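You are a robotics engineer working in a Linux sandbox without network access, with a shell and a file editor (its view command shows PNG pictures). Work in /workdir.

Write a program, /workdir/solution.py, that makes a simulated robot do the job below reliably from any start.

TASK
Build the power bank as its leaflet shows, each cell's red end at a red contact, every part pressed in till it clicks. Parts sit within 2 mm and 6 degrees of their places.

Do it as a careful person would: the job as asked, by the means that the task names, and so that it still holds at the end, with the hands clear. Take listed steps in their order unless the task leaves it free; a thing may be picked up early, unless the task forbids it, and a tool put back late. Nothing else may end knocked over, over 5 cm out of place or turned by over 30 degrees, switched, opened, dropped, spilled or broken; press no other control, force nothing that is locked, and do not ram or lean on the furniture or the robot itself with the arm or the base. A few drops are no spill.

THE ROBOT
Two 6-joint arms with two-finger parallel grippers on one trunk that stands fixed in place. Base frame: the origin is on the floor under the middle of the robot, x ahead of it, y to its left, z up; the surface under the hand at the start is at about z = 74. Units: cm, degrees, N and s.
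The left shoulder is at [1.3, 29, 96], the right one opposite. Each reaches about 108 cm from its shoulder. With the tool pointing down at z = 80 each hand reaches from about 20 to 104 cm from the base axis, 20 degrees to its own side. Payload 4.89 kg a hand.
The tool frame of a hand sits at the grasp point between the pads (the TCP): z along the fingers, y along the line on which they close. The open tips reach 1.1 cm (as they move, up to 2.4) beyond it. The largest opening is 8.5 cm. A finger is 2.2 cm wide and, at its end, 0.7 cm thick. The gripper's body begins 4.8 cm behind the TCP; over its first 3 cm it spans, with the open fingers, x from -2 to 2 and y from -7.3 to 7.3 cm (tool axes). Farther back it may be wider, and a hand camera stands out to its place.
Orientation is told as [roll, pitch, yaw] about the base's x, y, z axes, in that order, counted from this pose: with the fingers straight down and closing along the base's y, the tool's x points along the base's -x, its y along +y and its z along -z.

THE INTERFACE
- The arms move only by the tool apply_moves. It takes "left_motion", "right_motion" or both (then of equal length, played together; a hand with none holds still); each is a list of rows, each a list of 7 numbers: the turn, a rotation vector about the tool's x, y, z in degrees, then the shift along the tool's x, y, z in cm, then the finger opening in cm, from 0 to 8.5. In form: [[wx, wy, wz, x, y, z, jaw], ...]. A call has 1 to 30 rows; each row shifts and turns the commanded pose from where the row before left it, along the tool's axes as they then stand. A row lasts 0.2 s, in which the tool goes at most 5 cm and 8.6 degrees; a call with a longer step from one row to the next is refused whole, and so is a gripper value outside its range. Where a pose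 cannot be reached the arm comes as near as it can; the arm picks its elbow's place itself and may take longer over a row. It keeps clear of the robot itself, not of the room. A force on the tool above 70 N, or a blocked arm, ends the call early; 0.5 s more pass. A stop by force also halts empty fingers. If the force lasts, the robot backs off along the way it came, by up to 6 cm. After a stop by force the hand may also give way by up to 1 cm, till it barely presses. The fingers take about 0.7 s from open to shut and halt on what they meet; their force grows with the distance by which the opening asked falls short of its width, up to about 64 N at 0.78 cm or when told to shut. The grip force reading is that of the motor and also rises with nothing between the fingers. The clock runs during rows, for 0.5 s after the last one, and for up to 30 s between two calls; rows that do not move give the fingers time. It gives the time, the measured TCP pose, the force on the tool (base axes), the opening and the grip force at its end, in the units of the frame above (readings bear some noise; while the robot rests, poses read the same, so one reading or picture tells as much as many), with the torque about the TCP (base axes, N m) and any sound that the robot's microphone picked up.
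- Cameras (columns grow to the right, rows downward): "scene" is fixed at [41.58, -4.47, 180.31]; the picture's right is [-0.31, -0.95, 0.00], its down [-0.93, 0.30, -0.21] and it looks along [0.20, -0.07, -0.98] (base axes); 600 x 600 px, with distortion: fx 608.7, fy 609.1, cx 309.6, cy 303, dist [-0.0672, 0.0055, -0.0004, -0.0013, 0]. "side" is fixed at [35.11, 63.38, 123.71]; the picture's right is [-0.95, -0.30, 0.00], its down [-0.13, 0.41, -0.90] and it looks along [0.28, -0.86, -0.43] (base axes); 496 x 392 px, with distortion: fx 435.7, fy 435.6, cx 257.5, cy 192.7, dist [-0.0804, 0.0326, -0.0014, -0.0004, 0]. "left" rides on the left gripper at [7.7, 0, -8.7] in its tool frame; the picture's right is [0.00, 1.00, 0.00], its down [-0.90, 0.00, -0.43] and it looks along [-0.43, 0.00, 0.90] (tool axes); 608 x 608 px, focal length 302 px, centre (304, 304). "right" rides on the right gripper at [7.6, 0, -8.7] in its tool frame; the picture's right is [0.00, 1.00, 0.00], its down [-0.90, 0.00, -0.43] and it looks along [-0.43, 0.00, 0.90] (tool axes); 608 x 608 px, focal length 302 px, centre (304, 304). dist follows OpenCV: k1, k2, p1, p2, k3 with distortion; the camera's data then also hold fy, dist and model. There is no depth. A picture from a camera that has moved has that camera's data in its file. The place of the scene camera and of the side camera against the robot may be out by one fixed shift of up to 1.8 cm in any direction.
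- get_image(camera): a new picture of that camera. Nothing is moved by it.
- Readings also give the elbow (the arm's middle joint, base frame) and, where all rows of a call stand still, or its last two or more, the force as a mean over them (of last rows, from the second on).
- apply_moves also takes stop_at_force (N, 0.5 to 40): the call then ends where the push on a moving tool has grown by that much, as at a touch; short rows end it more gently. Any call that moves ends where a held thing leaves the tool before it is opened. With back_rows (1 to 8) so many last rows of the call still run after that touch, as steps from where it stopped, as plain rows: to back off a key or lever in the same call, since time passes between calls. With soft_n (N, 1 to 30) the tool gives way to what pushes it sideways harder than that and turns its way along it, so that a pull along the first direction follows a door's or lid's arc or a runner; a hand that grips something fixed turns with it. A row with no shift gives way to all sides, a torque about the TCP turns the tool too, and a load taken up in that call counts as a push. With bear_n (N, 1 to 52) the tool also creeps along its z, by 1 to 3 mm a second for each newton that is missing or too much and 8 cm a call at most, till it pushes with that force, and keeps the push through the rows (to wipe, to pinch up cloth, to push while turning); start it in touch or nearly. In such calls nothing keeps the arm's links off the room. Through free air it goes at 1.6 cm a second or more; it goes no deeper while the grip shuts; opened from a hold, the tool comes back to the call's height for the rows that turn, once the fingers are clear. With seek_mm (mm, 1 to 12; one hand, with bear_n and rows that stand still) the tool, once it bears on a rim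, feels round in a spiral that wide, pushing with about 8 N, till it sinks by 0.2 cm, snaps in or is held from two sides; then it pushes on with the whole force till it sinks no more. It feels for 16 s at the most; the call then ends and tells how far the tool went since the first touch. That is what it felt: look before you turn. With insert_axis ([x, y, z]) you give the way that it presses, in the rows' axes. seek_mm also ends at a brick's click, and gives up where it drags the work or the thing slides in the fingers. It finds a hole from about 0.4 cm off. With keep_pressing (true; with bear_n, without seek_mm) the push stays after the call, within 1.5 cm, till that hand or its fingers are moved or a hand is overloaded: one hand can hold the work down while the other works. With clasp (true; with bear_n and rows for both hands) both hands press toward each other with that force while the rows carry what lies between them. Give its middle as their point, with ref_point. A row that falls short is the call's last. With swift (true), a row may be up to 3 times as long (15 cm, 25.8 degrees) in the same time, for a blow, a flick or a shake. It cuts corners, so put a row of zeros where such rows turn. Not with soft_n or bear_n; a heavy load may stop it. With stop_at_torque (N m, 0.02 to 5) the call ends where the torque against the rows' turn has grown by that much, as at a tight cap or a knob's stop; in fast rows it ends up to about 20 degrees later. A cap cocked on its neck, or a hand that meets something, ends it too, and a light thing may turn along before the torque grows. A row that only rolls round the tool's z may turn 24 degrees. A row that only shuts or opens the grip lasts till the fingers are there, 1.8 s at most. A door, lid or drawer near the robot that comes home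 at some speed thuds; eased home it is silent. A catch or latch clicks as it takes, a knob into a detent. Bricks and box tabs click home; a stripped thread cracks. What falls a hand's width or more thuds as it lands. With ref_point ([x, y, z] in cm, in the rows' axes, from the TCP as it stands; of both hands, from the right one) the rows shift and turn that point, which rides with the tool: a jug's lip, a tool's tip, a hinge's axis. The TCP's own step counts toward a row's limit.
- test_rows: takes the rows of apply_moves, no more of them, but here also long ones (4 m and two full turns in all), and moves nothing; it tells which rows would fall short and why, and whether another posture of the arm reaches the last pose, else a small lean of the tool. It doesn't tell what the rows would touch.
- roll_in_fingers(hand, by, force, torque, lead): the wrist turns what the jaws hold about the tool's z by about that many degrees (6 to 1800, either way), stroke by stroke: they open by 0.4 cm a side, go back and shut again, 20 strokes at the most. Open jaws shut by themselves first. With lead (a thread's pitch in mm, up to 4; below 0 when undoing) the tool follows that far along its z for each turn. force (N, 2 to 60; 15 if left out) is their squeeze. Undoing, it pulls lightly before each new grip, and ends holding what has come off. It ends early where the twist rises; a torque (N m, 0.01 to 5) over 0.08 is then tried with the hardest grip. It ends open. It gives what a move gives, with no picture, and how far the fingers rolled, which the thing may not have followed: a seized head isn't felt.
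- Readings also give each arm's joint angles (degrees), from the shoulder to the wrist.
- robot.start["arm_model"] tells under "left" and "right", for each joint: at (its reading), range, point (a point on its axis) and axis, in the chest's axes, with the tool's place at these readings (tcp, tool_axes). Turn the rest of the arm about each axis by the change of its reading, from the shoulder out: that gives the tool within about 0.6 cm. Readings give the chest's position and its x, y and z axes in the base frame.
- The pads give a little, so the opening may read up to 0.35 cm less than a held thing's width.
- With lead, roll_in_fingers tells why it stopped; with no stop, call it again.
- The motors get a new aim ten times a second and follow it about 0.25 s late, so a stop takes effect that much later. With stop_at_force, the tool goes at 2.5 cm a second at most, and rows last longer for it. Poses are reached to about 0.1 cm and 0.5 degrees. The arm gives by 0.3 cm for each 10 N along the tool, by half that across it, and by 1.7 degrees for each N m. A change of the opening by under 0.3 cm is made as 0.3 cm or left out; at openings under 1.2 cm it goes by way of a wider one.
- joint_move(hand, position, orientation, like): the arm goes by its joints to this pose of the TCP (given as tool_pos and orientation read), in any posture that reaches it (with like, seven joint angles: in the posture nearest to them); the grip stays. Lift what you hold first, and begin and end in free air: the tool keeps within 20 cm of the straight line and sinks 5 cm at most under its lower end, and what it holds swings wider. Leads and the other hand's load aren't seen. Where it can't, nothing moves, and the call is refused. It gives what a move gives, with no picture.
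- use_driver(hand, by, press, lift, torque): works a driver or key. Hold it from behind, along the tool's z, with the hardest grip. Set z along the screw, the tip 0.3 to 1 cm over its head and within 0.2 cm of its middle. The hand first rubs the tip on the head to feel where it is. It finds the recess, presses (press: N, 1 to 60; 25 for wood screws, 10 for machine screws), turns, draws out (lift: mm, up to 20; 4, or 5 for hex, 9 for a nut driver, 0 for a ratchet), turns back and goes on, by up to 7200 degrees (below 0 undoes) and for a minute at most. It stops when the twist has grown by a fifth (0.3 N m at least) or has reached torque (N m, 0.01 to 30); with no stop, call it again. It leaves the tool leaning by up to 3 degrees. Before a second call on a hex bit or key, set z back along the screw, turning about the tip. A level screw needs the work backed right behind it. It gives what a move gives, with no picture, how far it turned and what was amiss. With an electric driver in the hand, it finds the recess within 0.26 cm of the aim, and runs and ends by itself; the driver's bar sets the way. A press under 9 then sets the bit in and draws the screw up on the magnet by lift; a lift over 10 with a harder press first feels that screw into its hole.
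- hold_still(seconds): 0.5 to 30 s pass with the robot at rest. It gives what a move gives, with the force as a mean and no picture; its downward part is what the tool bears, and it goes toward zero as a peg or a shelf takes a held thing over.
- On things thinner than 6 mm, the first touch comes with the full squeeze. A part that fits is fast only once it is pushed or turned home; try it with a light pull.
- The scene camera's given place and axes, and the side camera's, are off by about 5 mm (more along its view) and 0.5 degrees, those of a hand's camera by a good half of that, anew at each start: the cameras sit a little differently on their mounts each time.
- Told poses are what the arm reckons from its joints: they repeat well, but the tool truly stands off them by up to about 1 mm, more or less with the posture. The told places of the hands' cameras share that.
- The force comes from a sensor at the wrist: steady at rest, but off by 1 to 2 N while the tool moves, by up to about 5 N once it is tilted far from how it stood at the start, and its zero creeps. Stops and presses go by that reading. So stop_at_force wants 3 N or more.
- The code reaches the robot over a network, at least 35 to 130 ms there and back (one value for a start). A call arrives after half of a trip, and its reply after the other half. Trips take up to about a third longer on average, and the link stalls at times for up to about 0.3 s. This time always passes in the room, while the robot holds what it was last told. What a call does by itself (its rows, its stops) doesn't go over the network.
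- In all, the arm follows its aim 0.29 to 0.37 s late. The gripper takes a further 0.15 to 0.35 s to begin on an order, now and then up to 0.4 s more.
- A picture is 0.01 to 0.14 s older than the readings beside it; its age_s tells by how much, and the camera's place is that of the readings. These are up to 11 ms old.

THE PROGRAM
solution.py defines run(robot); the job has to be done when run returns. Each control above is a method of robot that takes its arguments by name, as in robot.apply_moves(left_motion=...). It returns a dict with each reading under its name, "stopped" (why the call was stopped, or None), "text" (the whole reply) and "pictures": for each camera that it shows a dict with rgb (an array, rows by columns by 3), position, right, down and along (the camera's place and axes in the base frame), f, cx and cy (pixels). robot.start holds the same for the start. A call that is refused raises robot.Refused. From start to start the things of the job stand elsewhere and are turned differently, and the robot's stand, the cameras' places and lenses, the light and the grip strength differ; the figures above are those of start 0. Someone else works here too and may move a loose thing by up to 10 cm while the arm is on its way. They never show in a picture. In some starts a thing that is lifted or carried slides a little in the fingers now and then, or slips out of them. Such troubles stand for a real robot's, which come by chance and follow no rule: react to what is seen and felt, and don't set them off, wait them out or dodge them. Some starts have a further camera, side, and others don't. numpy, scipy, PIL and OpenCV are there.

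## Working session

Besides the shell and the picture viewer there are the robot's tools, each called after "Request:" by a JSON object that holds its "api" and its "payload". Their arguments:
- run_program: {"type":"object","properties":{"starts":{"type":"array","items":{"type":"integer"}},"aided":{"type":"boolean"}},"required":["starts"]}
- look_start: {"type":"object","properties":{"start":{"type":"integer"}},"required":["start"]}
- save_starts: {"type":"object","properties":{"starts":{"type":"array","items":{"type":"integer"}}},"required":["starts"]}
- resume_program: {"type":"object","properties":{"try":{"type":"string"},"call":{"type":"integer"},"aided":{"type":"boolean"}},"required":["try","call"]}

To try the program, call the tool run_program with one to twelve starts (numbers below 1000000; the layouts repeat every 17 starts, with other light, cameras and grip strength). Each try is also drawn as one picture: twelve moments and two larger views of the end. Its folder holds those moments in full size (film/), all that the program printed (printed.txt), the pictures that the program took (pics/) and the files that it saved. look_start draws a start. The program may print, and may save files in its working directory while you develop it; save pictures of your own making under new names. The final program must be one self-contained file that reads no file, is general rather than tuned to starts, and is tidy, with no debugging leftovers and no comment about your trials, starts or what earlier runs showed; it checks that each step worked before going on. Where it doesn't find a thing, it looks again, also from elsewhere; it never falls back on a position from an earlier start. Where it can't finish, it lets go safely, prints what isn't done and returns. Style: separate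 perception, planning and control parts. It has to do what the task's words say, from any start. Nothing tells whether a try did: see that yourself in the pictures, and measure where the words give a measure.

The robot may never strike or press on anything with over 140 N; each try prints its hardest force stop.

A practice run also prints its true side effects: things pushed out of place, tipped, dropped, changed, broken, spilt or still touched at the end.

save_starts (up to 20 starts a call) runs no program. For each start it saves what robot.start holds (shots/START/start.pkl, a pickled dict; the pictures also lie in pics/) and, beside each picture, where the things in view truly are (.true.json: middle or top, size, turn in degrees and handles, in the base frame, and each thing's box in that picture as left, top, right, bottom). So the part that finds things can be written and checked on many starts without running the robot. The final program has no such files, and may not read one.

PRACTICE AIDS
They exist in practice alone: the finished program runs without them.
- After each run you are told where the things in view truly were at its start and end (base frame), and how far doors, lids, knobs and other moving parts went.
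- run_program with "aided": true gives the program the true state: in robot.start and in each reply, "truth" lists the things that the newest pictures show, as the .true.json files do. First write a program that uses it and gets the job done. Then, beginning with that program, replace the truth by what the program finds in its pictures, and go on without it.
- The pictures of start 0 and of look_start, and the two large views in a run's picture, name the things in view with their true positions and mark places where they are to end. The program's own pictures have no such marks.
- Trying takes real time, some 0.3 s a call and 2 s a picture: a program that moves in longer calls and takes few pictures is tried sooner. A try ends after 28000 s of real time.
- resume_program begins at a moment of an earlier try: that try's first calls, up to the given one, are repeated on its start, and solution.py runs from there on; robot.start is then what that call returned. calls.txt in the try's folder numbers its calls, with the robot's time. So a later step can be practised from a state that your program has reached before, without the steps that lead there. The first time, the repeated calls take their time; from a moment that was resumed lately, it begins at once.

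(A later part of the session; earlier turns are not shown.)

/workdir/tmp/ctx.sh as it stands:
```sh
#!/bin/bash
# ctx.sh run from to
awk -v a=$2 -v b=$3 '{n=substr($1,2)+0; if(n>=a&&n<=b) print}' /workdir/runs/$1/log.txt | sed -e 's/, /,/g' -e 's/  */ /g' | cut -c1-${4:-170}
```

```bash
cd /workdir && sed -n 320,458p dev/p4_control.py
```

```text
        grasp = plan_grasp(arm.reach, arm.pose, part, rough, seat, scene.relief(but=rough))
        if not grasp:
            return
        arm.jaw = grasp.opening
        arm.travel(raised(grasp.pose @ grasp.hand, part.top - part.tip_level + 1.6), arm.pose[2, 3] - 3)
        pose, support = follow(part, grasp.pose, [first_view, arm.look()], LYING, turn=3)
        pose = scene.stray = at_rest(part, pose, scene.room.table)
        scene.revise(part, rough)
        if min(support) > 0.4 and tilt_of(pose) < 8:
            self.lift(part, pose, pose @ grasp.hand, part.width, grasp.grazes or part is PANE and pose[2, 3] < scene.room.table + 0.8)
            scene.stray = None

    def lift(self, part, pose, hand, width, grazes, doubt=0.4):
        arm = self.arm
        self.tried.append(hand)
        arm.seize(part, pose, hand, width, grazes, doubt)
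        arm.move(raised(hand, 1.5), stride=0.8)
        in_bank = not part.is_shell and distance_to(self.scene.bank_solids(), [part.middle(pose)]) < 0.3
        if in_bank and not self.measure_bank([arm.look()], least=0.45):
            arm.move(hand, stride=0.5)
            arm.let_go(1.0)
            self.wedged = True
            raise Setback(f"the bank comes up with the {part.name}")
        self.tried.pop()

    def draw_from_wall(self, part):
        """Pulls a part that lies too near the wall for any grasp out into the open."""
        scene, arm = self.scene, self.arms[0]
        self.use(arm)
        rough = scene.loose[part][0]
        plan = plan_drag(arm.reach, part, rough)
        if not plan:
            scene.revise(part, rough)
            return
        arm.jaw = 8
        arm.travel(raised(plan[1], 12), self.headroom + 2)
        pose, (support,) = follow(part, rough, [arm.look()], FLAT, shift=1.5, turn=6)
        plan = plan_drag(arm.reach, part, pose)
        if support < 0.4 or not plan:
            scene.revise(part, rough)
            return
        arm.jaw, hook, drawn = plan
        arm.move(raised(hook, 4))
        arm.move(hook, stop_at_force=10)
        arm.move(drawn, stride=0.7)
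        arm.move(frame(y=-1, z=6) @ drawn)
        scene.revise(part, rough, frame(y=apart(hook, drawn) - 1) @ pose)

    def measure_load(self, view):
        """Measures where the held part sits between the fingers."""
        arm = self.arm
        if arm.load is not PANE:
            pose, (support,) = follow(arm.load, view.hand @ arm.grip, [view], HELD, shift=0.6, turn=0)
            if support < 0.4:
                self.scene.stray = pose
                raise Setback(f"the {arm.load.name} is not where it was in the fingers")
            arm.grip = inverse(view.hand) @ pose
            view.load = [(pose, arm.load.box(0.15))]

    # ------------------------------------------------------------ getting back a stray part

    def retrieve(self, part, seat):
        """Takes the stray part for its seat, or else lays it down more handily; tells whether it lies in a seat."""
        scene = self.scene
        if self.arm.load:
            self.lay_aside(0)
        pose, views = self.examine(part)
        scene.stray = pose
        if pose is None:
            return False
        scene.bank_under(part, pose)
        step = scene.seat_under(part, pose)
        if step and self.presses % 2 == 0:
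            self.step = step
            return True
        self.presses += self.presses % 2

        def doubt(hand, opening):
            tips = carry(hand, lattice(np.linspace(-1, 1, 5), np.outer((-1, 1), opening / 2 + np.array([0.1, 0.6])).ravel(),
                                       -fingertip(opening)))
            low = tips[:, 2].min() < scene.room.table + 1.5
            tips[:, 2] = scene.room.table + 0.3
            repeats = sum(apart(hand, old) < 0.6 and abs(hand[:3, 1] @ old[:3, 1]) > 0.95 for old in self.tried)
            return 4 * repeats + (10 * clutter(views, tips) if low else 0)

        relief = scene.relief()
        if not (len(self.tried) > 1 and self.push_out(part, pose, relief)
                or self.take_as_it_lies(part, pose, seat, relief, doubt)
                or part is FUSE and self.topple(pose, relief)
                or part.foot and self.hand_over(part, pose, relief, doubt)
                or self.turn_over(part, pose, relief, doubt) or self.push_out(part, pose, relief)):
            if scene.room.by_the_wall(pose):
                scene.stray = None
                scene.revise(part, None, pose)
            self.tried.append(pose)
            raise Setback(f"the fingers can't get at the {part.name}")
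        return False

    def examine(self, part):
        """Looks for the stray part, from high up and then from near; returns its pose and the views, or Nones."""
        scene = self.scene
        near = [*scene.stray[:2, 3], scene.room.table + 1]
        views = self.look_around(near, 16)
        if views and scene.bank is not None and apart(scene.stray, scene.bank) < 15:
            if not self.measure_bank(views, least=0.45) and self.spot_bank(views):
                self.measure_bank(views, least=0.45)
        found = [(quality * 0.7 ** sum(apart(old, rough) < 2 for old in self.tried), rough)
                 for quality, rough in (scene.find(part, views, near, 12) if views else [])]
        for _, rough in distinct(found, 1.5)[:4]:
            views = self.look_around(part.middle(rough), 11 if part.is_shell else 7)
            for quality, pose in scene.find(part, views, part.middle(rough), 2)[:1] if views else []:
                if quality > 0.25:
                    return pose, views
        return None, None

    def look_around(self, place, height):
        """Views of a place from several sides, or none if it is out of reach."""
        height = max(height, self.headroom + 1.5 - place[2])
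        arm, poses = max(((arm, views_around(arm.reach, arm.pose, place, height)) for arm in self.by_turn),
                         key=lambda option: len(option[1]))
        views = []
        for pose in poses if len(poses) > 1 else []:
            self.use(arm)
            arm.jaw = 8.5
            arm.travel(pose, self.headroom)
            views.append(arm.look())
        return views

    def come_over(self, arm, hand, opening):
        self.use(arm)
        arm.jaw = opening
        arm.travel(hand @ frame(z=3), self.headroom)

    def take_as_it_lies(self, part, pose, seat, relief, doubt):
        for arm in self.by_turn if tilt_of(pose) < (6 if part is FUSE else 28) else []:
            grasp = plan_grasp(arm.reach, arm.pose, part, pose, seat, relief, doubt)
            if grasp and grasp.cost < 4.5:
                self.come_over(arm, grasp.pose @ grasp.hand, grasp.opening)
                self.lift(part, grasp.pose, grasp.pose @ grasp.hand, part.width, grasp.grazes or part is PANE)
```

```bash
cd /workdir && bash tmp/ctx.sh 033_start37 10 42 230
```

```text
[10] l 9 [73.95,37.96,110.04] [-0.1,0.0,0.0] tip 35.02 F [-0.3,-0.4,-0.2] w 8.51 0.0 
[10] survey wall -60.75 top cov (76,-41) white b (54,-17) grey mi (49,-39) cell (66,12) (66,2) (70,3) (58,2) (63,20) (41,1) (62,3) (83,15) control (72,-12) torch m (70,-7) power b (49,-3) display (75,-7) fuse (69,-17) (75,-17) win
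[11] r 10 [55.73,-14.19,85.42] [0.0,0.0,54.8] tip 9.83 F [0.1,0.0,-0.1] w 6.92 0.0 
[12] sight white bottom shell 12 0.46 (54.07,-17.54,74.01) y54
[13] r 4 [54.1,-17.62,79.21] [0.0,0.0,54.8] tip 3.62 F [0.1,0.0,0.4] w 6.92 0.2 
[14] fit white bottom shell [12,14] (54.03,-17.61,74.95) y54.7 p-0.2 r-0.5 [0.87 0.86] err [-0.28 -0.41 1. ] -0.3 tilt 0 
[14] SEIZE white bottom shell (54.03,-17.61,77.43) y54.7 p-0.0 r0.0 w5.10 grazes False doubt 0.4
[15] r 3 [54.05,-17.57,77.47] [0.0,0.0,54.8] tip 1.88 F [0.0,0.0,-0.1] w 6.92 0.1 
[16] r 3 [54.04,-17.57,77.47] [0.0,0.0,54.8] tip 1.38 F [0.3,0.0,0.1] w 4.71 0.0 
[17] r 3 [54.04,-17.57,77.47] [0.0,0.0,54.8] tip 1.34 F [-0.1,-0.2,0.0] w 4.45 0.0 
[18] r 3 [54.04,-17.57,77.47] [0.0,0.0,54.8] tip 1.57 F [-0.1,-0.2,-0.1] w 5.64 0.1 
[18] PRINT Setback: the fingers did not close on the white bottom shell
[19] l 2 [73.94,37.97,110.05] [0.0,0.0,0.0] tip 35.03 F [-0.2,0.1,0.8] w 8.51 0.1 
[20] l 3 [73.87,38.0,112.54] [0.0,0.0,0.0] tip 37.52 F [-0.1,0.0,0.0] w 8.51 0.1 
[21] l 2 [74.01,37.98,110.01] [0.0,0.0,0.0] tip 34.99 F [-0.9,0.7,0.5] w 8.51 0.0 
[22] r 2 [54.05,-17.57,77.47] [0.0,0.0,54.8] tip 1.57 F [-0.3,-0.1,0.2] w 5.64 0.1 
[23] r 5 [54.07,-17.58,82.6] [0.0,0.0,54.8] tip 6.70 F [0.0,0.2,-0.7] w 5.64 0.0 
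[24] r 4 [48.87,-24.95,90.98] [0.0,-0.1,54.8] tip 15.96 F [-0.1,0.4,-0.5] w 8.51 0.1 
[26] r 7 [48.57,-2.19,91.03] [0.0,0.0,54.8] tip 16.01 F [0.1,-0.3,-0.7] w 8.51 0.2 
[28] r 7 [70.4,-17.64,91.07] [0.1,0.0,54.8] tip 16.05 F [-0.6,0.0,-0.4] w 8.51 0.1 
[29] FIND white bottom shell [25,27,29] 5s 1.87 [ 54.1 -17.6 75.7] t0 err [-0.25 -0.39 1. ] -0.3 tilt 0
[30] r 6 [50.77,-22.3,86.74] [0.0,-0.1,54.8] tip 11.72 F [0.1,0.0,-0.2] w 8.51 0.2 
[32] r 6 [50.44,-3.9,86.7] [0.0,0.0,54.8] tip 11.68 F [0.3,-0.6,-0.3] w 8.51 0.2 
[34] r 6 [68.18,-16.44,86.73] [0.1,0.0,54.8] tip 11.71 F [-0.6,0.1,-0.4] w 8.51 0.1 
[35] FIND white bottom shell [31,33,35] 5s 1.86 [ 54. -17.6 75.7] t0 err [-0.26 -0.4 0.95] -0.3 tilt 0
[36] r 6 [52.89,-19.19,80.41] [0.0,-0.1,54.8] tip 4.82 F [0.3,-0.1,-0.2] w 6.92 0.1 
[36] SEIZE white bottom shell (52.89,-19.23,77.38) y54.7 p-0.0 r0.0 w5.10 grazes False doubt 0.4
[37] r 3 [52.91,-19.19,77.37] [0.0,0.0,54.8] tip 1.78 F [0.2,-0.1,0.2] w 6.92 0.0 
[38] r 3 [52.91,-19.19,77.37] [0.0,0.0,54.8] tip 1.28 F [0.3,0.2,-0.1] w 4.71 0.1 
[39] r 3 [52.91,-19.19,77.38] [0.0,0.0,54.8] tip 1.25 F [0.1,-0.1,0.4] w 4.45 0.1 
[40] r 3 [52.91,-19.19,77.38] [0.0,0.0,54.8] tip 1.48 F [0.0,0.0,0.1] w 5.64 0.1 
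[40] PRINT Setback: the fingers did not close on the white bottom shell
[41] l 2 [74.01,37.96,110.01] [0.0,0.0,0.0] tip 34.99 F [-0.1,0.8,0.0] w 8.51 0.0 
[42] l 3 [73.93,38.0,112.51] [0.0,0.0,0.0] tip 37.49 F [0.4,0.4,-0.1] w 8.51 0.0 
```

```bash
cd /workdir && cat dev/p1_model.py
```

```text
"""Builds the power bank in the order of its leaflet.

Model       the parts' shapes, colours and seats, and the shape of the hand
Perception  finds parts by their colours and measures them by their edges
Planning    chooses the building site, viewpoints, grasps and the arm
Control     moves the arms, sets and presses each part and checks it

Lengths are in cm, angles in degrees, forces in N. A pose is a 4x4 matrix. A part's
x axis points to the bank's port end and its z axis up. A hand's pose has its
origin at the TCP, z from the fingertips to the wrist, y along the line on which
the fingers close and x away from the camera.
"""
from collections import Counter
from dataclasses import dataclass, field, replace
from functools import lru_cache
from itertools import product

import cv2
import numpy as np
from scipy.ndimage import map_coordinates, maximum_filter1d, minimum_filter1d
from scipy.spatial.transform import Rotation


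# ======================================================================== Model

def frame(x=0.0, y=0.0, z=0.0, yaw=0.0, pitch=0.0, roll=0.0):
    pose = np.eye(4)
    pose[:3, :3] = Rotation.from_euler("xyz", [roll, pitch, yaw], degrees=True).as_matrix()
    pose[:3, 3] = x, y, z
    return pose


def twist(motion):
    """The pose of a shift followed by a rotation vector."""
    pose = np.eye(4)
    pose[:3, :3] = Rotation.from_rotvec(motion[3:6], degrees=True).as_matrix()
    pose[:3, 3] = motion[:3]
    return pose


def untwist(pose):
    return np.r_[pose[:3, 3], Rotation.from_matrix(pose[:3, :3]).as_rotvec(degrees=True)]


def inverse(pose):
    return np.linalg.inv(pose)


def carry(pose, points):
    return np.asarray(points, float) @ pose[:3, :3].T + pose[:3, 3]


def yaw_of(pose):
    return np.degrees(np.arctan2(pose[1, 0], pose[0, 0]))


def pitch_of(pose):
    return -np.degrees(np.arcsin(np.clip(pose[2, 0], -1, 1)))


def roll_of(pose):
    return np.degrees(np.arctan2(pose[2, 1], pose[2, 2]))


def tilt_of(pose):
    return np.degrees(np.arccos(np.clip(pose[2, 2], -1, 1)))


def levelled(pose):
    return frame(*pose[:3, 3], yaw_of(pose))


def raised(pose, height):
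    return frame(z=height) @ pose


def apart(a, b):
    """The horizontal distance between two poses."""
    return np.linalg.norm(a[:2, 3] - b[:2, 3])


def wrapped(angle):
    return (angle + 180) % 360 - 180


def lattice(xs, ys, zs):
    return np.stack(np.meshgrid(xs, ys, zs, indexing="ij"), -1).reshape(-1, 3).astype(float)


def oblong(x, y, half_x, half_y, z):
    return lattice((x - half_x, x + half_x), (y - half_y, y + half_y), z)


def rounded(half_x, half_y, radius, zs):
    """The corners of a box with round upright edges."""
    turn = np.radians(np.arange(0, 91, 22.5))
    arc = np.c_[half_x + radius * (np.cos(turn) - 1), half_y + radius * (np.sin(turn) - 1)]
    return np.array([[*(point * sign), z] for point in arc for sign in product((-1, 1), repeat=2)
                     for z in np.atleast_1d(zs)])


def ring(radius, heights):
    turn = np.radians(np.arange(0, 360, 11.25))
    return np.array([[radius * np.cos(a), radius * np.sin(a), z] for a in turn for z in heights])


def barrel(radius, ends):
    return ring(radius, ends)[:, [2, 0, 1]]


def block(xs, ys, zs):
    """A box as its lowest and highest corner."""
    return np.sort(np.array([xs, ys, zs], float), axis=1).T


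TABLE = 74.0

# Mixes of red, green and blue that are higher inside a patch than around it.
LIGHT, DARK = (1 / 3, 1 / 3, 1 / 3), (-1 / 3, -1 / 3, -1 / 3)
RED, GREEN, TEAL = (1, -1, 0), (-1, 1, 0), (-1, 0.5, 0.5)
YELLOW, ORANGE, NOT_TEAL = (0.5, 0.5, -1), (1, 0, -1), (1, -0.5, -0.5)


@dataclass(eq=False)
class Patch:
    """A convex body or mark whose outline can be seen; `along` keeps the edges of one axis only."""
    points: np.ndarray
    tint: tuple
    along: int = None
    weight: float = 1.0


@dataclass(eq=False)
class Skin:
    """Points on a part's surface, each with its colour and a normal as long as its share of the area."""
    points: np.ndarray
    normals: np.ndarray
    colours: np.ndarray

    def __add__(self, other):
        return Skin(*(np.concatenate(pair) for pair in zip(vars(self).values(), vars(other).values())))

    @property
    def core(self):
        """The middle of what has the main colour."""
        return np.average(self.points, 0, np.linalg.norm(self.normals, axis=1) * (self.colours == self.colours[0]))

    @property
    def radius(self):
        return np.linalg.norm(self.points - self.core, axis=1).mean()

    def marked(self, colour, xs, ys, zs):
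        low, high = block(xs, ys, zs)
        return replace(self, colours=np.where(np.all((low <= self.points) & (self.points <= high), 1), colour, self.colours))


def cuboid(colour, xs, ys, zs, pitch):
    box = block(xs, ys, zs)
    size = box[1] - box[0]
    ticks = [np.linspace(*ends, 2 * int(np.ceil(np.ptp(ends) / pitch)) + 1)[1::2] for ends in box.T]
    points, normals = [], []
    for axis, side in product(range(3), range(2)):
        face = lattice(*(box[side, k] if k == axis else ticks[k] for k in range(3)))
        points += [*face]
        normals += [np.eye(3)[axis] * (2 * side - 1) * size.prod() / size[axis] / len(face)] * len(face)
    return Skin(np.array(points), np.array(normals), np.full(len(points), colour))


def drum(colour, radius, ends, pitch, axes=(0, 1, 2)):
    """A cylinder along the last of the axes."""
    levels = np.linspace(*ends, 2 * int(np.ceil(np.ptp(ends) / pitch)) + 1)[1::2]
    wall = ring(radius, levels).reshape(32, -1, 3)[::2].reshape(-1, 3)
    lids = np.concatenate([ring(share * radius, ends).reshape(32, 2, 3)[::4].reshape(-1, 3) for share in (0.5, 0.87)])
    normals = np.r_[wall * [1, 1, 0] * 2 * np.pi * np.ptp(ends) / len(wall),
                    np.sign(lids - np.mean(ends)) * [0, 0, 2 * np.pi * radius ** 2 / len(lids)]]
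    order = np.argsort(axes)
    return Skin(np.r_[wall, lids][:, order], normals[:, order], np.full(len(normals), colour))


@dataclass(eq=False)
class Part:
    name: str
    half: tuple                 # half its length and width
    top: float                  # its highest level above its origin
    rests: tuple                # heights above the table at which its origin is looked for
    signature: list             # (colour, points that have it); the first point is the anchor
    patches: list
    walls: list = field(default_factory=list)       # boxes that hide its own marks
    body: list = field(default_factory=list)        # boxes that it fills, where its own box is too coarse
    skin: Skin = None           # for parts that can come to lie in any way; it begins with the main colour
    turns: tuple = (0,)         # yaws under which it is the same part
    tip_level: float = 0.3      # level of the fingertips on it in a grasp
    grip_shift: float = 0.0     # place of the fingers along it in a grasp
    squeeze: float = 0.35
    margin: float = 1.2         # how much wider than it the fingers open
    foot: tuple = None          # a grasp from the side that leaves its head free: fingertips' depth, level and width
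    bottom: float = 0.0

    @property
    def width(self):
        return 2 * self.half[1]

    @property
    def is_shell(self):
        return self.half[0] > 5

    @property
    def surface(self):
        return (self.skin or cuboid("any", *self.box().T, 0.4)).points

    def middle(self, pose):
        return carry(pose, self.box().mean(0))

    def box(self, grow=0.0):
        x, y = self.half[0] + grow, self.half[1] + grow
        return block((-x, x), (-y, y), (self.bottom - grow, self.top + grow))


BAY_Y, BAY_X = 1.11, (-5.76, 1.35)
CELL_SLANT = 4.0        # a cell that slants more than this has an end on a wall of its bay


def shell(name, floor, rim, tone, marks, fittings, **grasp):
    """A shell with four bays, their marks at the level `floor`, and its rim at the level `rim`."""
    plus, minus, dividers = (-3.32, 3.79), (-8.12, -1.015), ((-2.29, -2.03), (4.81, 5.01))
    patches = [Patch(lattice((9.11, 9.3), (-2, 2), rim), LIGHT, 1),
               Patch(lattice((-9.3, -9.11), (-2, 2), rim), LIGHT, 1),
               Patch(lattice((-8.8, -2.5), (-0.1, 0.1), rim), LIGHT, 0),
               Patch(lattice((-1.8, 4.6), (-0.1, 0.1), rim), LIGHT, 0)]
    patches += [Patch(lattice(xs, (-2, 2), rim + 0.29), LIGHT, 1) for xs in dividers]
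    walls = [block(xs, (-2.12, 2.12), (0, rim + 0.28)) for xs in dividers]
    walls += [block((-9.1, 4.8), (-0.1, 0.1), (0, rim - 0.01)), block((-9.3, 9.3), (-2.55, 2.55), (0, floor - 0.02))]
    for side in (-1, 1):
        y = side * BAY_Y
        patches += [Patch(lattice((-7.5, 4.7), (side * 2.12, side * 2.55), rim), LIGHT, 0),
                    Patch(lattice((6.2, 8.8), (side * 2.36, side * 2.55), rim), LIGHT, 0)]
        patches += [Patch(oblong(x, y, 0.115, 0.44, floor), DARK, weight=2) for x in minus]
        for x in plus:
            patches += [Patch(oblong(x, y, 0.115, 0.44, floor), RED, weight=2),
                        Patch(oblong(x, y, 0.44, 0.115, floor), RED, weight=2)]
        walls += [block((-9.3, 9.3), (side * 2.12, side * 2.55), (0, rim - 0.01)),
                  block((side * 9.11, side * 9.3), (-2.55, 2.55), (0, rim - 0.01))]
        tabs = [(xs, (side * 2.12, side * 2.33)) for xs in ((5.15, 6.05), (-8.5, -7.6))]
        walls += [block(xs, ys, (0, rim + 0.28)) for xs, ys in [*tabs, ((side * 8.87, side * 9.09), (-0.6, 0.6))]]
    floors = lattice((-6.5, -4.6, 0.5, 2.5), (-BAY_Y, BAY_Y), floor)
    signature = [("reddish", lattice(plus[1], (BAY_Y, -BAY_Y), floor)),
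                 ("reddish", lattice(plus[0], (BAY_Y, -BAY_Y), floor)),
                 ("plain", floors), (tone, floors)]
    return Part(name, (9.3, 2.55), rim + 0.3, (0.0,), signature, patches + marks, walls + fittings, margin=1.8, **grasp)


WHITE = shell("white bottom shell", 0.26, 1.2, "whitish", [], [], tip_level=0.45)

FUSE_X, FUSE_Y = 5.5, 0.9
GREY = shell("grey middle shell", 1.17, 2.08, "greyish",
             [Patch(oblong(FUSE_X, y, 0.075, 0.57, 1.94), DARK, weight=3) for y in (-FUSE_Y, FUSE_Y)],
             [block((5.1, 5.9), (-1.67, 1.67), (0, 1.92))], tip_level=0.9)

CELL = Part(
    "cell", (3.25, 0.92), 0.92, (0.92, 1.4),
    [("red", lattice((2.7, 2.45, 2.95), (0, -0.4, 0.4), 0.75)),
     ("green", lattice((-2.8, -1.6, -0.4, 0.8, 1.7), (-0.45, 0, 0.45), 0.75)),
     ("green", lattice((-2.8, -2.2), (-0.45, 0, 0.45), 0.75)),
     ("green", lattice((1.0, 1.7), (-0.45, 0, 0.45), 0.75))],
    [Patch(np.r_[barrel(0.91, (-3.15, 2.27)), barrel(0.84, [-3.22])], GREEN),
     Patch(np.r_[barrel(0.91, (2.27, 3.13)), barrel(0.84, [3.2])], RED)],
    [block((-3.1, 3.1), (-y, y), (-z, z)) for y, z in ((0.8, 0.4), (0.4, 0.8), (0.63, 0.63))],
    skin=drum("green", 0.91, (-3.2, 2.27), 0.7, (1, 2, 0)) + drum("red", 0.91, (2.27, 3.2), 0.35, (1, 2, 0)),
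    tip_level=-0.28, squeeze=0.4, margin=1.1, bottom=-0.92)

TORCH = Part(
    "torch module", (1.4, 1.1), 0.9, (1.3, 0.3),
    [("yellow", lattice(1.07, (0, -0.55, 0.55), 0.9)),
     ("light", lattice((-0.8, -0.4, 0.0), (-0.5, 0, 0.5), 0.9)),
     ("not yellow", lattice((-0.8, -0.2, 2.0), (-0.5, 0.5), 0.9)),
     ("not green", lattice((-0.8, 0.5), (-0.5, 0.5), 0.9))],
    [Patch(lattice((-1.12, 0.32), (-0.82, 0.82), 0.9), LIGHT),
     Patch(lattice((0.75, 1.39), (-0.92, 0.92), 0.9), YELLOW)],
    skin=cuboid("black", (-1.4, 1.4), (-1.1, 1.1), (0, 0.9), 0.35).marked("white", (-1.12, 0.32), (-0.82, 0.82), (0.89, 1))
    .marked("yellow", (0.75, 1.39), (-0.92, 0.92), (0.89, 1)).marked("yellow", (1.39, 2), (-0.7, 0.7), (0.1, 0.8)),
    tip_level=0.45)

BOARD = Part(
    "control board", (1.35, 2.0), 1.1, (1.3, 0.3),
    [("green", np.r_[lattice(-1.05, (0, -1.6, -0.8), 0.78), lattice((-0.3, 0.5), (-1.6, 0.35), 0.78)]),
     ("not green", lattice((-0.35, 0.35), (-0.85, -0.35), 0.78)),
     ("not green", np.r_[lattice((-2.0, 2.0), (-1, 1), 0.78), lattice(0, (-2.6, 2.6), 0.78)]),
     ("dark", lattice((-0.35, 0.35), (-0.85, -0.35), 0.78)),
     ("yellowish", lattice(1.09, (-1.0, -0.6, -0.2), 0.78))],
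    [Patch(rounded(1.35, 2.0, 0.1, (0.65, 0.78)), GREEN),
     Patch(lattice((-0.75, 0.75), (-1.2, 0.0), 0.78), RED),
     Patch(lattice((0.98, 1.2), (-1.32, 0.1), 0.78), ORANGE)],
    body=[block((-1.35, 1.35), (-2, 2), (0, 0.78)), block((-0.35, 0.35), (1.18, 1.88), (0, 1.1))],
    skin=(cuboid("green", (-1.35, 1.35), (-2, 2), (0.65, 0.78), 0.35).marked("dark", (-0.75, 0.75), (-1.2, 0), (0.77, 1))
          .marked("yellowish", (0.98, 1.3), (-1.32, 0.1), (0.77, 1)).marked("any", (-0.8, 1.3), (0.5, 1.9), (0.77, 1))
          .marked("any", (-1.3, -0.1), (-1.9, 1.9), (0, 0.66)).marked("any", (-0.1, 1.3), (-1.8, -0.3), (0, 0.66))
          .marked("not green", (0.6, 1.3), (0.5, 1.4), (0, 0.66))
          + cuboid("dark", (-1.25, -0.35), (-1.75, 1.75), (0, 0.65), 0.4).marked("any", (-1.24, 0), (-2, 2), (0.01, 1))
          + cuboid("not green", (0.1, 1.35), (-1.7, -0.45), (0.05, 0.65), 0.4).marked("any", (0, 2), (-2, 0), (0.06, 1))),
    tip_level=0.42)

FUSE = Part(
    "fuse", (0.2, 0.55), 1.6, (0.6,),
    [("red", lattice(0, (0, -0.3, 0.3), (1.4, 1.55))),
     ("not red", np.r_[lattice((-0.95, 0.95), (-0.4, 0.4), 1.3), lattice(0, (-1.2, 1.2), 1.3)]),
     ("not green", ring(1.5, [1.3])[::4])],
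    [Patch(lattice((-0.2, 0.2), (-0.55, 0.55), (0.8, 1.6)), RED)],
    skin=(cuboid("red", (-0.2, 0.2), (-0.55, 0.55), (0.8, 1.6), 0.16)
          + cuboid("metal", (-0.03, 0.03), (-0.53, 0.53), (0, 0.8), 0.2).marked("any", (-1, 1), (-0.2, 0.2), (0, 1))),
    turns=(0, 180), tip_level=1.22, grip_shift=0.65, squeeze=1.1, foot=(0.15, 0, 1.1))

DISPLAY = Part(
    "display", (1.1, 0.9), 0.9, (1.3, 0.3),
    [("green", lattice(0.65, (-0.05, -0.3, 0.2), 0.9)),
     ("not green", np.r_[lattice((-0.5, 0.0, 1.05), (-0.4, 0.4), 0.9), lattice(0.65, (-0.8, 0.8), 0.9)]),
     ("not green", lattice((-0.9, 0.1, 1.05), (-0.75, 0.75), 0.9)),
     ("dim", lattice((-0.75, -0.35, 0.05), (-0.55, 0, 0.55), 0.9))],
    [Patch(lattice((-0.99, 0.99), (-0.79, 0.79), 0.9), DARK),
     Patch(lattice((0.47, 0.84), (-0.5, 0.4), 0.9), GREEN)],
    skin=sum((cuboid("white", xs, ys, (0.89, 0.9), 0.4) for side in (-1, 1)
              for xs, ys in (((-1.1, 1.1), (0.79 * side, 0.9 * side)), ((0.99 * side, 1.1 * side), (-0.8, 0.8)))),
             cuboid("white", (-1.1, 1.1), (-0.9, 0.9), (0, 0.9), 0.28).marked("black", (-1, 1), (-0.8, 0.8), (0.89, 1))
             .marked("green", (0.47, 0.84), (-0.5, 0.4), (0.89, 1)).marked("any", (-0.8, 0.3), (-0.55, 0.55), (0.89, 1))),
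    tip_level=0.5)

PORT_X, WINDOW_Y, BUTTON_Y = 7.52, -0.6, 1.5
COVER = Part(
    "top cover", (9.3, 2.55), 1.3, (0.0,),
    [("teal", np.r_[lattice(-8.4, (0, -1.8, 1.8), 1.3), lattice((-4, 0, 5.3), (-1.9, 1.9), 1.3)]),
     ("teal", lattice((6.6, 8.5), 1.9, 1.3)),
     ("not teal", lattice((7.0, 8.0), (-1.1, -0.1), 1.3)),
     ("not teal", np.r_[lattice(-10.5, (-1, 1), 1.3), lattice((-7, 7), (-3.8, 3.8), 0.6)])],
    [Patch(rounded(9.29, 2.54, 0.6, 1.28), TEAL),
     Patch(oblong(PORT_X, WINDOW_Y, 1.36, 1.16, 1.3), NOT_TEAL, weight=2),
     Patch(oblong(PORT_X, BUTTON_Y, 0.275, 0.275, 1.3), NOT_TEAL, weight=2)],
    tip_level=0.4, margin=1.8)

PANE = Part(
    "window pane", (1.35, 1.15), 0.3, (1.3, 0.3),
    [("smoked", lattice((0, -0.95, 0.95), (0, -0.75, 0.75), 0.3)),
     ("pale", np.r_[lattice((-2.4, 2.4), (-0.8, 0.8), 0.3), lattice((-1, 1), (-2.2, 2.2), 0.3)])],
    [Patch(lattice((-1.35, 1.35), (-1.15, 1.15), 0.3), DARK)],
    skin=cuboid("shaded", (-1.35, 1.35), (-1.15, 1.15), (0, 0.3), 0.3), turns=(0, 180), tip_level=-0.06)

STEM = 0.6
BUTTON = Part(
    "power button", (0.6, 0.6), 1.2, (0.0, 0.5),
    [("orange", lattice((0, -0.25, 0.25), (0, -0.25, 0.25), 1.1)),
     ("not orange", ring(1.3, [0.9])[::4])],
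    [Patch(np.r_[ring(0.59, (STEM, 1.1)), ring(0.52, [1.2])], ORANGE)],
    skin=drum("orange", 0.6, (STEM, 1.2), 0.15) + drum("orange", 0.25, (0, STEM - 0.01), 0.1),
    turns=tuple(range(0, 360, 30)), tip_level=0.75, foot=(0.35, -0.62, 0.5))


@dataclass(eq=False)
class Step:
    part: Part
    seat: np.ndarray            # the part's pose in the frame of the bottom shell
    release: float              # how far above its seat the fingers let go of it
    face: float                 # level of the face that is pressed, above its origin
    spots: tuple = (0.0,)       # places along it where it is pressed, in turn
    force: float = 45           # how hard it is pressed at first


def cell_steps(level):
    return [Step(CELL, frame(x, y, level), 1.1, 0.92, force=22) for x in BAY_X[::-1] for y in (-BAY_Y, BAY_Y)]


LEAFLET = [*cell_steps(1.18),
           Step(TORCH, frame(7.31, 0, 0.29), 0.2, 0.9),
           Step(GREY, frame(z=1.2), 0.3, 2.08, (1.0, 3.2, -5.5, 0.0)),
           *cell_steps(3.28),
           Step(BOARD, frame(PORT_X, 0, 2.37), 0.55, 0.78),
           Step(FUSE, frame(FUSE_X, -FUSE_Y, 2.42), 0.0, 1.6, (0.65,)),
           Step(FUSE, frame(FUSE_X, FUSE_Y, 2.42), 0.0, 1.6, (0.65,)),
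           Step(DISPLAY, frame(PORT_X, WINDOW_Y, 3.15), 0.15, 0.9),
           Step(COVER, frame(z=3.28), 0.35, 1.3, (0.0, 4.5, -6.0, 2.0)),
           Step(PANE, frame(PORT_X, WINDOW_Y, 4.28), 0.44, 0.3),
           Step(BUTTON, frame(PORT_X, BUTTON_Y, 4.03), 0.25, 1.2)]


def filled(host, places):
    """A shell as it looks with cells at these places."""
    if not len(places):
        return host
    caps, wraps = (np.concatenate([points + place for place in places]) for _, points in CELL.signature[:2])
    marks = np.concatenate([points for _, points in host.signature[:2]])
    bare = [mark for mark in marks if np.abs(places[:, :2] + [2.4, 0] - mark[:2]).sum(1).min() > 0.5]
    signature = [("red", caps), ("green", wraps)] + ([("reddish", np.array(bare))] if bare else [])
    patches = [replace(patch, points=patch.points + place, weight=0.3) for place in places for patch in CELL.patches]
    walls = [wall + place for place in places for wall in CELL.walls]
    return replace(host, signature=signature, patches=host.patches + patches, walls=host.walls + walls,
                   top=places[0, 2] + CELL.top)


def fingertip(opening):
    """How far the fingertips reach beyond the TCP."""
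    return float(np.interp(opening, [0, 2, 3.5, 5, 6.8, 8.5], [2.33, 2.35, 2.26, 2.05, 1.63, 1.02]))


def hand_blocks(opening):
    """Boxes around the fingers, their links and the gripper's body, in the hand's frame."""
    gap, tip = opening / 2, -fingertip(opening) - 0.05
    blocks = [block((-2.3, 2.3), (-7.9, 7.9), (4.1, 9))]
    for side in (-1, 1):
        blocks += [block((-1.1, 1.1), (side * gap, side * (gap + 0.7)), (tip, 5)),
                   block((-1.4, 1.4), (side * (gap + 0.1), side * (gap + 1.5)), (tip + 1.6, 5)),
                   block((-1.9, 1.9), (side * (gap + 0.1), side * (gap + 4.9)), (tip + 3.7, 5))]
    return blocks
```

```bash
cd /workdir && sed -n 1,300p dev/p2_perception.py
```

```text
# =================================================================== Perception

class Eye:
    """What is known about one hand camera: the table's colour in it and the error of its mount."""

    def __init__(self):
        self.white = None
        self.correction = np.eye(4)


def ramp(value, low, high):
    return np.clip((value - low) / (high - low), 0, 1)


class View:
    """One picture of a hand camera, with colours relative to the table's."""

    def __init__(self, picture, eye, hand, opening, table, load=()):
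        self.eye, self.hand, self.load = eye, hand, load
        left, _, right = np.linalg.svd(np.array([picture[k] for k in ("right", "down", "along")], float).T)
        self.told = frame(*picture["position"])
        self.told[:3, :3] = left @ right
        self.distance = self.told[2, 3] - table
        self.focal, self.centre = picture["f"], np.array([picture["cx"], picture["cy"]]) - 0.5
        self.rgb = picture["rgb"].astype(np.float32) + 8
        if eye.white is None:
            eye.white = np.median(self.rgb[:len(self.rgb) // 2].reshape(-1, 3), axis=0)
        self.image = self.rgb / eye.white
        self.hand_solids = [(hand, box + [[-0.1], [0.1]]) for box in hand_blocks(opening)]
        self.maps = {}

    @property
    def camera(self):
        return self.told @ self.eye.correction

    def project(self, points, nudge=np.eye(4)):
        local = carry(inverse(self.camera @ nudge), points)
        return self.focal * local[..., :2] / np.maximum(local[..., 2:], 0.1) + self.centre

    def cast(self, pixels, level):
        """Where the rays through these pixels meet a level plane."""
        camera = self.camera
        rays = np.c_[(pixels - self.centre) / self.focal, np.ones(len(pixels))] @ camera[:3, :3].T
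        return camera[:3, 3] + rays * (level - camera[2, 3]) / np.minimum(rays[:, 2:], -0.05)

    def sees(self, points, solids=()):
        """Which points lie in the picture and behind neither the hand nor one of the solids."""
        pixels = self.project(points)
        seen = np.all((pixels > 3) & (pixels < np.array(self.image.shape[1::-1]) - 4), axis=-1)
        for pose, box in [*self.hand_solids, *solids]:
            back = inverse(pose)
            origin = carry(back, self.camera[:3, 3])
            ray = carry(back, points) - origin
            ray[np.abs(ray) < 1e-9] = 1e-9
            first, second = (box[0] - origin) / ray, (box[1] - origin) / ray
            enter, leave = np.minimum(first, second).max(-1), np.maximum(first, second).min(-1)
            seen &= ~((enter < leave) & (enter < 1) & (leave > 0))
        return seen

    def tinted(self, tint):
        if tint not in self.maps:
            self.maps[tint] = cv2.GaussianBlur(self.image @ np.float32(tint), (0, 0), 0.6)
        return self.maps[tint]

    def colour(self, name):
        """How much each pixel has this colour, from 0 to 1."""
        if name.startswith("not "):
            return 1 - self.colour(name[4:])
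        if name not in self.maps:
            smooth = cv2.GaussianBlur(self.image, (0, 0), 0.6)
            r, b = (np.log(smooth[..., k] / smooth[..., 1]) for k in (0, 2))
            shine = np.log(smooth.mean(-1))
            plain = ramp(np.maximum(abs(r), abs(b)), 0.3, 0.15)
            hollow, groove, ridge = (
                cv2.morphologyEx(shine, kind, np.ones((int(size * self.focal / self.distance) | 1,) * 2, np.uint8))
                for kind, size in ((cv2.MORPH_BLACKHAT, 4.5), (cv2.MORPH_BLACKHAT, 0.6), (cv2.MORPH_TOPHAT, 0.6)))
            self.maps.update(
                shine=shine, plain=plain, bare=plain * ramp(abs(shine + 0.12), 0.36, 0.28),
                floor=ramp(np.maximum(r, -b), 0.25, 0.15) * ramp(shine, -0.6, -0.4),
                paper=plain * ramp(shine, 0.15, 0.3) * ramp(r - b, 0.0, 0.05),
                whitish=0.7 + 0.3 * ramp(shine, 0.2, 0.5), greyish=1 - 0.3 * ramp(shine, 0.2, 0.5),
                red=ramp(r, 0.4, 0.7) * ramp(b, -0.6, -0.4),
                reddish=ramp(r, 0.1, 0.3) * ramp(b, -0.6, -0.4),
                green=ramp(r, -0.15, -0.35) * ramp(b, -0.1, -0.25),
                teal=ramp(r, -0.25, -0.5) * ramp(b, -0.25, -0.12),
                orange=ramp(r, 0.25, 0.45) * ramp(b, -0.4, -0.6),
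                yellow=ramp(b, -0.35, -0.65) * ramp(r, -0.15, 0.0) * ramp(r, 0.55, 0.4),
                yellowish=ramp(b, -0.2, -0.4) * ramp(r, -0.45, -0.2),
                light=ramp(shine, 0.0, 0.3), dark=ramp(shine, -0.1, -0.4), dim=ramp(shine, 0.3, 0.0),
                pale=plain * ramp(shine, 0.0, 0.25), black=ramp(hollow, 0.25, 0.5) * ramp(shine, 0.0, -0.3),
                white=plain * ramp(shine, -0.3, -0.05) * ramp(r - b, 0.03, 0.08), shaded=ramp(hollow, 0.1, 0.35),
                metal=0.35 + 0.65 * plain * ramp(np.maximum(ridge, groove), 0.06, 0.2), any=np.full_like(shine, 0.5),
                smoked=ramp(hollow, 0.25, 0.45) * ramp(abs(r - 0.12), 0.45, 0.3) * ramp(b, -0.3, -0.15))
        return self.maps[name]

    def read(self, layer, points):
        """The values of a picture-sized layer at points of the room; a half outside the picture."""
        pixels = np.rint(self.project(points)).astype(int)
        inside = np.clip(pixels, 0, np.array(layer.shape[::-1]) - 1)
        return np.where((inside == pixels).all(-1), layer[inside[..., 1], inside[..., 0]], 0.5)


def spot(view, part, lies, allowed):
    """Rough poses of a part in one view, judged by its colours, as (score, pose), best first.

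    `lies` are poses that give the heights and tilts to be tried.
    `allowed` tells for points of the room whether the part may be seen there.
    """
    colour, points = part.signature[0]
    anchor = points[0]
    rows, columns = np.nonzero(view.colour(colour) > 0.5)
    yaws = np.arange(0, 360 / len(part.turns), min(15, 25 // part.half[0]))
    pitch = np.clip(part.half[1] / 5, 0.15, 0.2 if anchor[1] else 0.5)
    found = []
    for index, lie in enumerate(lies):
        spins = np.array([(frame(yaw=yaw) @ lie)[:3, :3] for yaw in yaws])
        places = view.cast(np.c_[columns, rows].astype(float), carry(lie, anchor)[2])
        places = places[np.unique(np.rint(places[:, :2] / pitch), axis=0, return_index=True)[1]]
        places = places[allowed(places)]
        pairs = np.indices((len(places), len(yaws))).reshape(2, -1).T
        score = np.ones(len(pairs))
        for colour, points in part.signature:
            offsets = np.einsum("kij,nj->kni", spins, points - anchor)
            score *= view.read(view.colour(colour), places[pairs[:, 0], None] + offsets[pairs[:, 1]]).mean(-1)
            pairs, score = pairs[score > 0.3], score[score > 0.3]
        origins = places[pairs[:, 0]] - (spins @ anchor)[pairs[:, 1]]
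        found.append(np.c_[score, origins[:, :2], np.full(len(score), index), yaws[pairs[:, 1]]])
    found, results = np.concatenate(found), []
    while len(found):
        best = found[np.argmax(found[:, 0])]
        turn = wrapped((found[:, 4] - best[4]) * len(part.turns)) / len(part.turns)
        near = np.linalg.norm(found[:, 1:3] - best[1:3], axis=1) < max(1.0, part.half[1])
        near &= (abs(turn) < 40) & (found[:, 3] == best[3])
        crest = near & (found[:, 0] > 0.9 * best[0])
        results.append((best[0], frame(*found[crest, 1:3].mean(0), 0, best[4] + turn[crest].mean()) @ lies[int(best[3])]))
        found = found[~near]
    return results


class Outline:
    """Points on the edges of a part that one view should show, with the picture's contrast across them."""
    SPACING, STEP = 3.0, 0.5

    def __init__(self, view, part, pose, solids, reach):
        self.view, self.reach = view, reach
        pieces = [self.trace(pose, patch, index) for index, patch in enumerate(part.patches)]
        points, normals, patches = (np.concatenate(column) for column in zip(*pieces))
        seen = view.sees(carry(pose, points), [*solids, *((pose, wall) for wall in part.walls)])
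        self.points, self.normals, self.patch = points[seen], normals[seen], patches[seen]
        self.pixels = view.project(carry(pose, self.points))
        self.weight = np.array([patch.weight for patch in part.patches])[self.patch]
        self.offsets = np.arange(-reach, reach + 0.01, self.STEP)
        self.drop = np.zeros((len(self.points), len(self.offsets)))
        for tint in {patch.tint for patch in part.patches}:
            own = np.array([patch.tint == tint for patch in part.patches])[self.patch]
            self.drop[own] = self.profile(view.tinted(tint), own)
        self.contrast = np.maximum(self.drop, 0) / (np.abs(self.drop) + 0.06)

    def trace(self, pose, patch, index):
        pixels = self.view.project(carry(pose, patch.points))
        hull = cv2.convexHull(np.float32(pixels), returnPoints=False)[:, 0]
        start, span = patch.points[hull], patch.points[np.roll(hull, -1)] - patch.points[hull]
        run = pixels[np.roll(hull, -1)] - pixels[hull]
        length = np.maximum(np.linalg.norm(run, axis=1), 1e-6)
        normal = np.c_[run[:, 1], -run[:, 0]] / length[:, None]
        if patch.along is not None:
            length = length * (np.abs(span).argmax(1) == patch.along)
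        ends = np.cumsum(np.minimum(length, 600))
        stations = np.arange(self.SPACING / 2, ends[-1], self.SPACING)
        edge = np.searchsorted(ends, stations)
        share = 1 - (ends[edge] - stations) / np.minimum(length[edge], 600)
        return start[edge] + span[edge] * share[:, None], normal[edge], np.full(len(edge), index)

    def profile(self, layer, own):
        """How much the layer falls outward, at each offset from the points."""
        pixels, normals = self.pixels[own, None, None], self.normals[own, None, None]
        across = np.arange(-self.reach - 1, self.reach + 1.01, self.STEP)[:, None, None]
        spots = pixels + normals * across + normals[..., ::-1] * [-1, 1] * np.array([[-1], [0], [1]])
        values = map_coordinates(layer, [spots[..., 1], spots[..., 0]], order=1, mode="nearest").mean(-1)
        return values[:, :-4] - values[:, 4:]

    def outward(self, pose, nudge=np.eye(4)):
        """How far the points lie outward of where they were traced, with the part at this pose."""
        return np.sum((self.view.project(carry(pose, self.points), nudge) - self.pixels) * self.normals, axis=1)

    def edges(self):
        """For each point the offset of the nearest clear edge and how far it can be trusted."""
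        index = np.argmax(self.drop * np.exp(-(self.offsets / self.reach) ** 2), axis=1)
        index = np.clip(index, 1, len(self.offsets) - 2)
        rows = np.arange(len(index))
        for _ in range(2):
            before, here, after = (self.drop[rows, index + k] for k in (-1, 0, 1))
            index = np.clip(index + (after > here) - ((before > here) & (after <= here)), 1, len(self.offsets) - 2)
        before, here, after = (self.drop[rows, index + k] for k in (-1, 0, 1))
        peak = (here >= before) & (here >= after)
        fine = 0.5 * (after - before) / np.maximum(2 * here - before - after, 1e-9) * peak
        return self.offsets[index] + fine * self.STEP, peak * self.contrast[rows, index] ** 2 * self.weight

    def support(self):
        """The share of the outline that the picture bears out."""
        if len(self.points) < 8:
            return 0.0
        offset, trust = self.edges()
        return float(np.sum(np.sqrt(trust * self.weight) * ramp(abs(offset), 2.0, 1.0)) / self.weight.sum())


def lock_on(view, part, pose, solids, shift, turn):
    """The pose within `shift` and `turn` of the given one whose outline meets the most edges."""
    scale = view.focal / np.linalg.norm(view.camera[:3, 3] - pose[:3, 3])
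    radius = np.hypot(*part.half)
    grain = max(1.0, shift * scale / 12)
    reach = np.ceil(1.3 * scale * (shift + radius * np.radians(turn)) + 2)
    outline = Outline(view, part, pose, solids, reach)
    if len(outline.points) < 8:
        return pose
    keep = slice(None, None, len(outline.points) // 400 + 1)
    slopes = np.array([outline.outward(pose @ frame(*step)) / 0.01
                       for step in ((0.01, 0, 0, 0), (0, 0.01, 0, 0), (0, 0, 0, 0.01))])[:, keep]
    shifts = np.linspace(-shift, shift, 2 * int(np.ceil(shift * scale / grain)) + 1)
    turns = np.linspace(-turn, turn, 2 * int(np.ceil(np.radians(turn) * radius * scale / grain / 1.5)) + 1)
    strength = np.maximum(outline.drop, 0) / (np.abs(outline.drop) + 0.2) * outline.weight[:, None]
    strength = maximum_filter1d(strength[keep], 2 * int(grain) + 1, axis=1)
    trials = lattice(shifts, shifts, turns)
    index = np.clip(np.rint((trials @ slopes + reach) / Outline.STEP).astype(int), 0, strength.shape[1] - 1)
    votes = strength[np.arange(len(strength)), index].sum(1)
    x, y, yaw = trials[np.argmax(votes * (1 - 0.03 * np.sum((trials / [shift, shift, turn + 1e-6]) ** 2, axis=1)))]
    return pose @ frame(x, y, 0, yaw)


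def adjust(outlines, pose, prior, spread, mount_spread=None):
    """The pose that lays the outlines on their edges, given a prior with this spread along its six axes.

    With `mount_spread` the camera's mount is corrected too. Each patch may be a little larger or smaller.
    """
    spread = np.r_[spread, mount_spread if mount_spread is not None else []]
    offset, trust = (np.concatenate(column) for column in zip(*(outline.edges() for outline in outlines)))
    patch = np.concatenate([outline.patch for outline in outlines])
    growth = np.eye(patch.max() + 1)[patch]

    def outward(motion):
        nudge = twist(motion[6:]) if len(motion) > 6 else np.eye(4)
        return np.concatenate([outline.outward(pose @ twist(motion), nudge) for outline in outlines])

    count = len(spread)
    start = outward(np.zeros(count))
    slopes = np.c_[np.array([(outward(0.01 * axis) - start) / 0.01 for axis in np.eye(count)]).T, growth]
    stiffness = 1 / np.r_[spread, np.full(growth.shape[1], 0.5)] ** 2
    strain = np.zeros(len(stiffness))
    strain[:6] = untwist(inverse(prior) @ pose)
    if count > 6:
        strain[6:12] = untwist(outlines[0].view.eye.correction)
    step = np.zeros(len(stiffness))
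    for tolerance in (50, 4, 2, 1, 0.7, 0.5, 0.5):
        weight = 0.5 * trust / (1 + ((offset - start - slopes @ step) / tolerance) ** 2)
        normal = slopes.T @ (slopes * weight[:, None]) + np.diag(stiffness)
        step = np.linalg.solve(normal, slopes.T @ (weight * (offset - start)) - stiffness * strain)
    if count > 6:
        outlines[0].view.eye.correction = outlines[0].view.eye.correction @ twist(step[6:12])
    return pose @ twist(step)


def measure(part, sightings, prior, spread, mount_spread=None):
    """Fits one pose to several (view, rough pose, solids); returns it and the support in each view."""
    pose, poses = sightings[0][1], [rough for _, rough, _ in sightings]
    for reach in (3.5, 3.0, 2.5, 2.5):
        outlines = [Outline(view, part, at, solids, reach) for (view, _, solids), at in zip(sightings, poses)]
        if sum(len(outline.points) for outline in outlines) < 8:
            return pose, [0.0] * len(sightings)
        pose = adjust(outlines, pose, prior, spread, mount_spread)
        poses = [pose] * len(sightings)
    return pose, [Outline(view, part, pose, solids, 2.5).support() for view, _, solids in sightings]


# How far a part may be from where it is expected, along and about its own axes.
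FLAT = np.array([1, 1, 0.02, 0.05, 0.05, 10])       # level at a known height
STANDING = np.array([1, 1, 0.1, 0.2, 0.1, 10])      # level at about a known height
LYING = np.array([1, 1, 0.3, 3, 6, 10])             # as it happens to lie
FALLEN = np.array([1, 1, 1, 10, 10, 10])            # on top of other things
HANDED = np.array([0.3, 0.3, 0.3, 1, 1, 1])         # in the other hand
HELD = np.array([0.5, 0.1, 0.08, 0.5, 1.5, 1])      # between the fingers


def follow(part, pose, views, spread, solids=lambda view: (), shift=0.9, turn=4):
    """Measures a part that is near this pose in all the views; returns its pose and the support in each."""
    turn = turn if len(part.turns) <= 2 else 0
    sightings = [(view, lock_on(view, part, pose, solids(view), shift, turn), solids(view)) for view in views]
    return measure(part, sightings, pose, spread)


def button_at_rest(pose, table):
    """The button stands on its stem or its face, or on the table lies on its rim, with or without the stem's help."""
    cap, tilt = carry(pose, BUTTON.skin.core), tilt_of(pose)
    rest = (0, 60, 90, tilt, 180)[np.searchsorted((40, 73, 110, 145), tilt)]
    tilt = rest if rest in (0, 180) or cap[2] < table + 1.1 else tilt
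    return frame(*cap, np.degrees(np.arctan2(pose[1, 2], pose[0, 2])), tilt) @ frame(*-BUTTON.skin.core)


def at_rest(part, pose, table):
```

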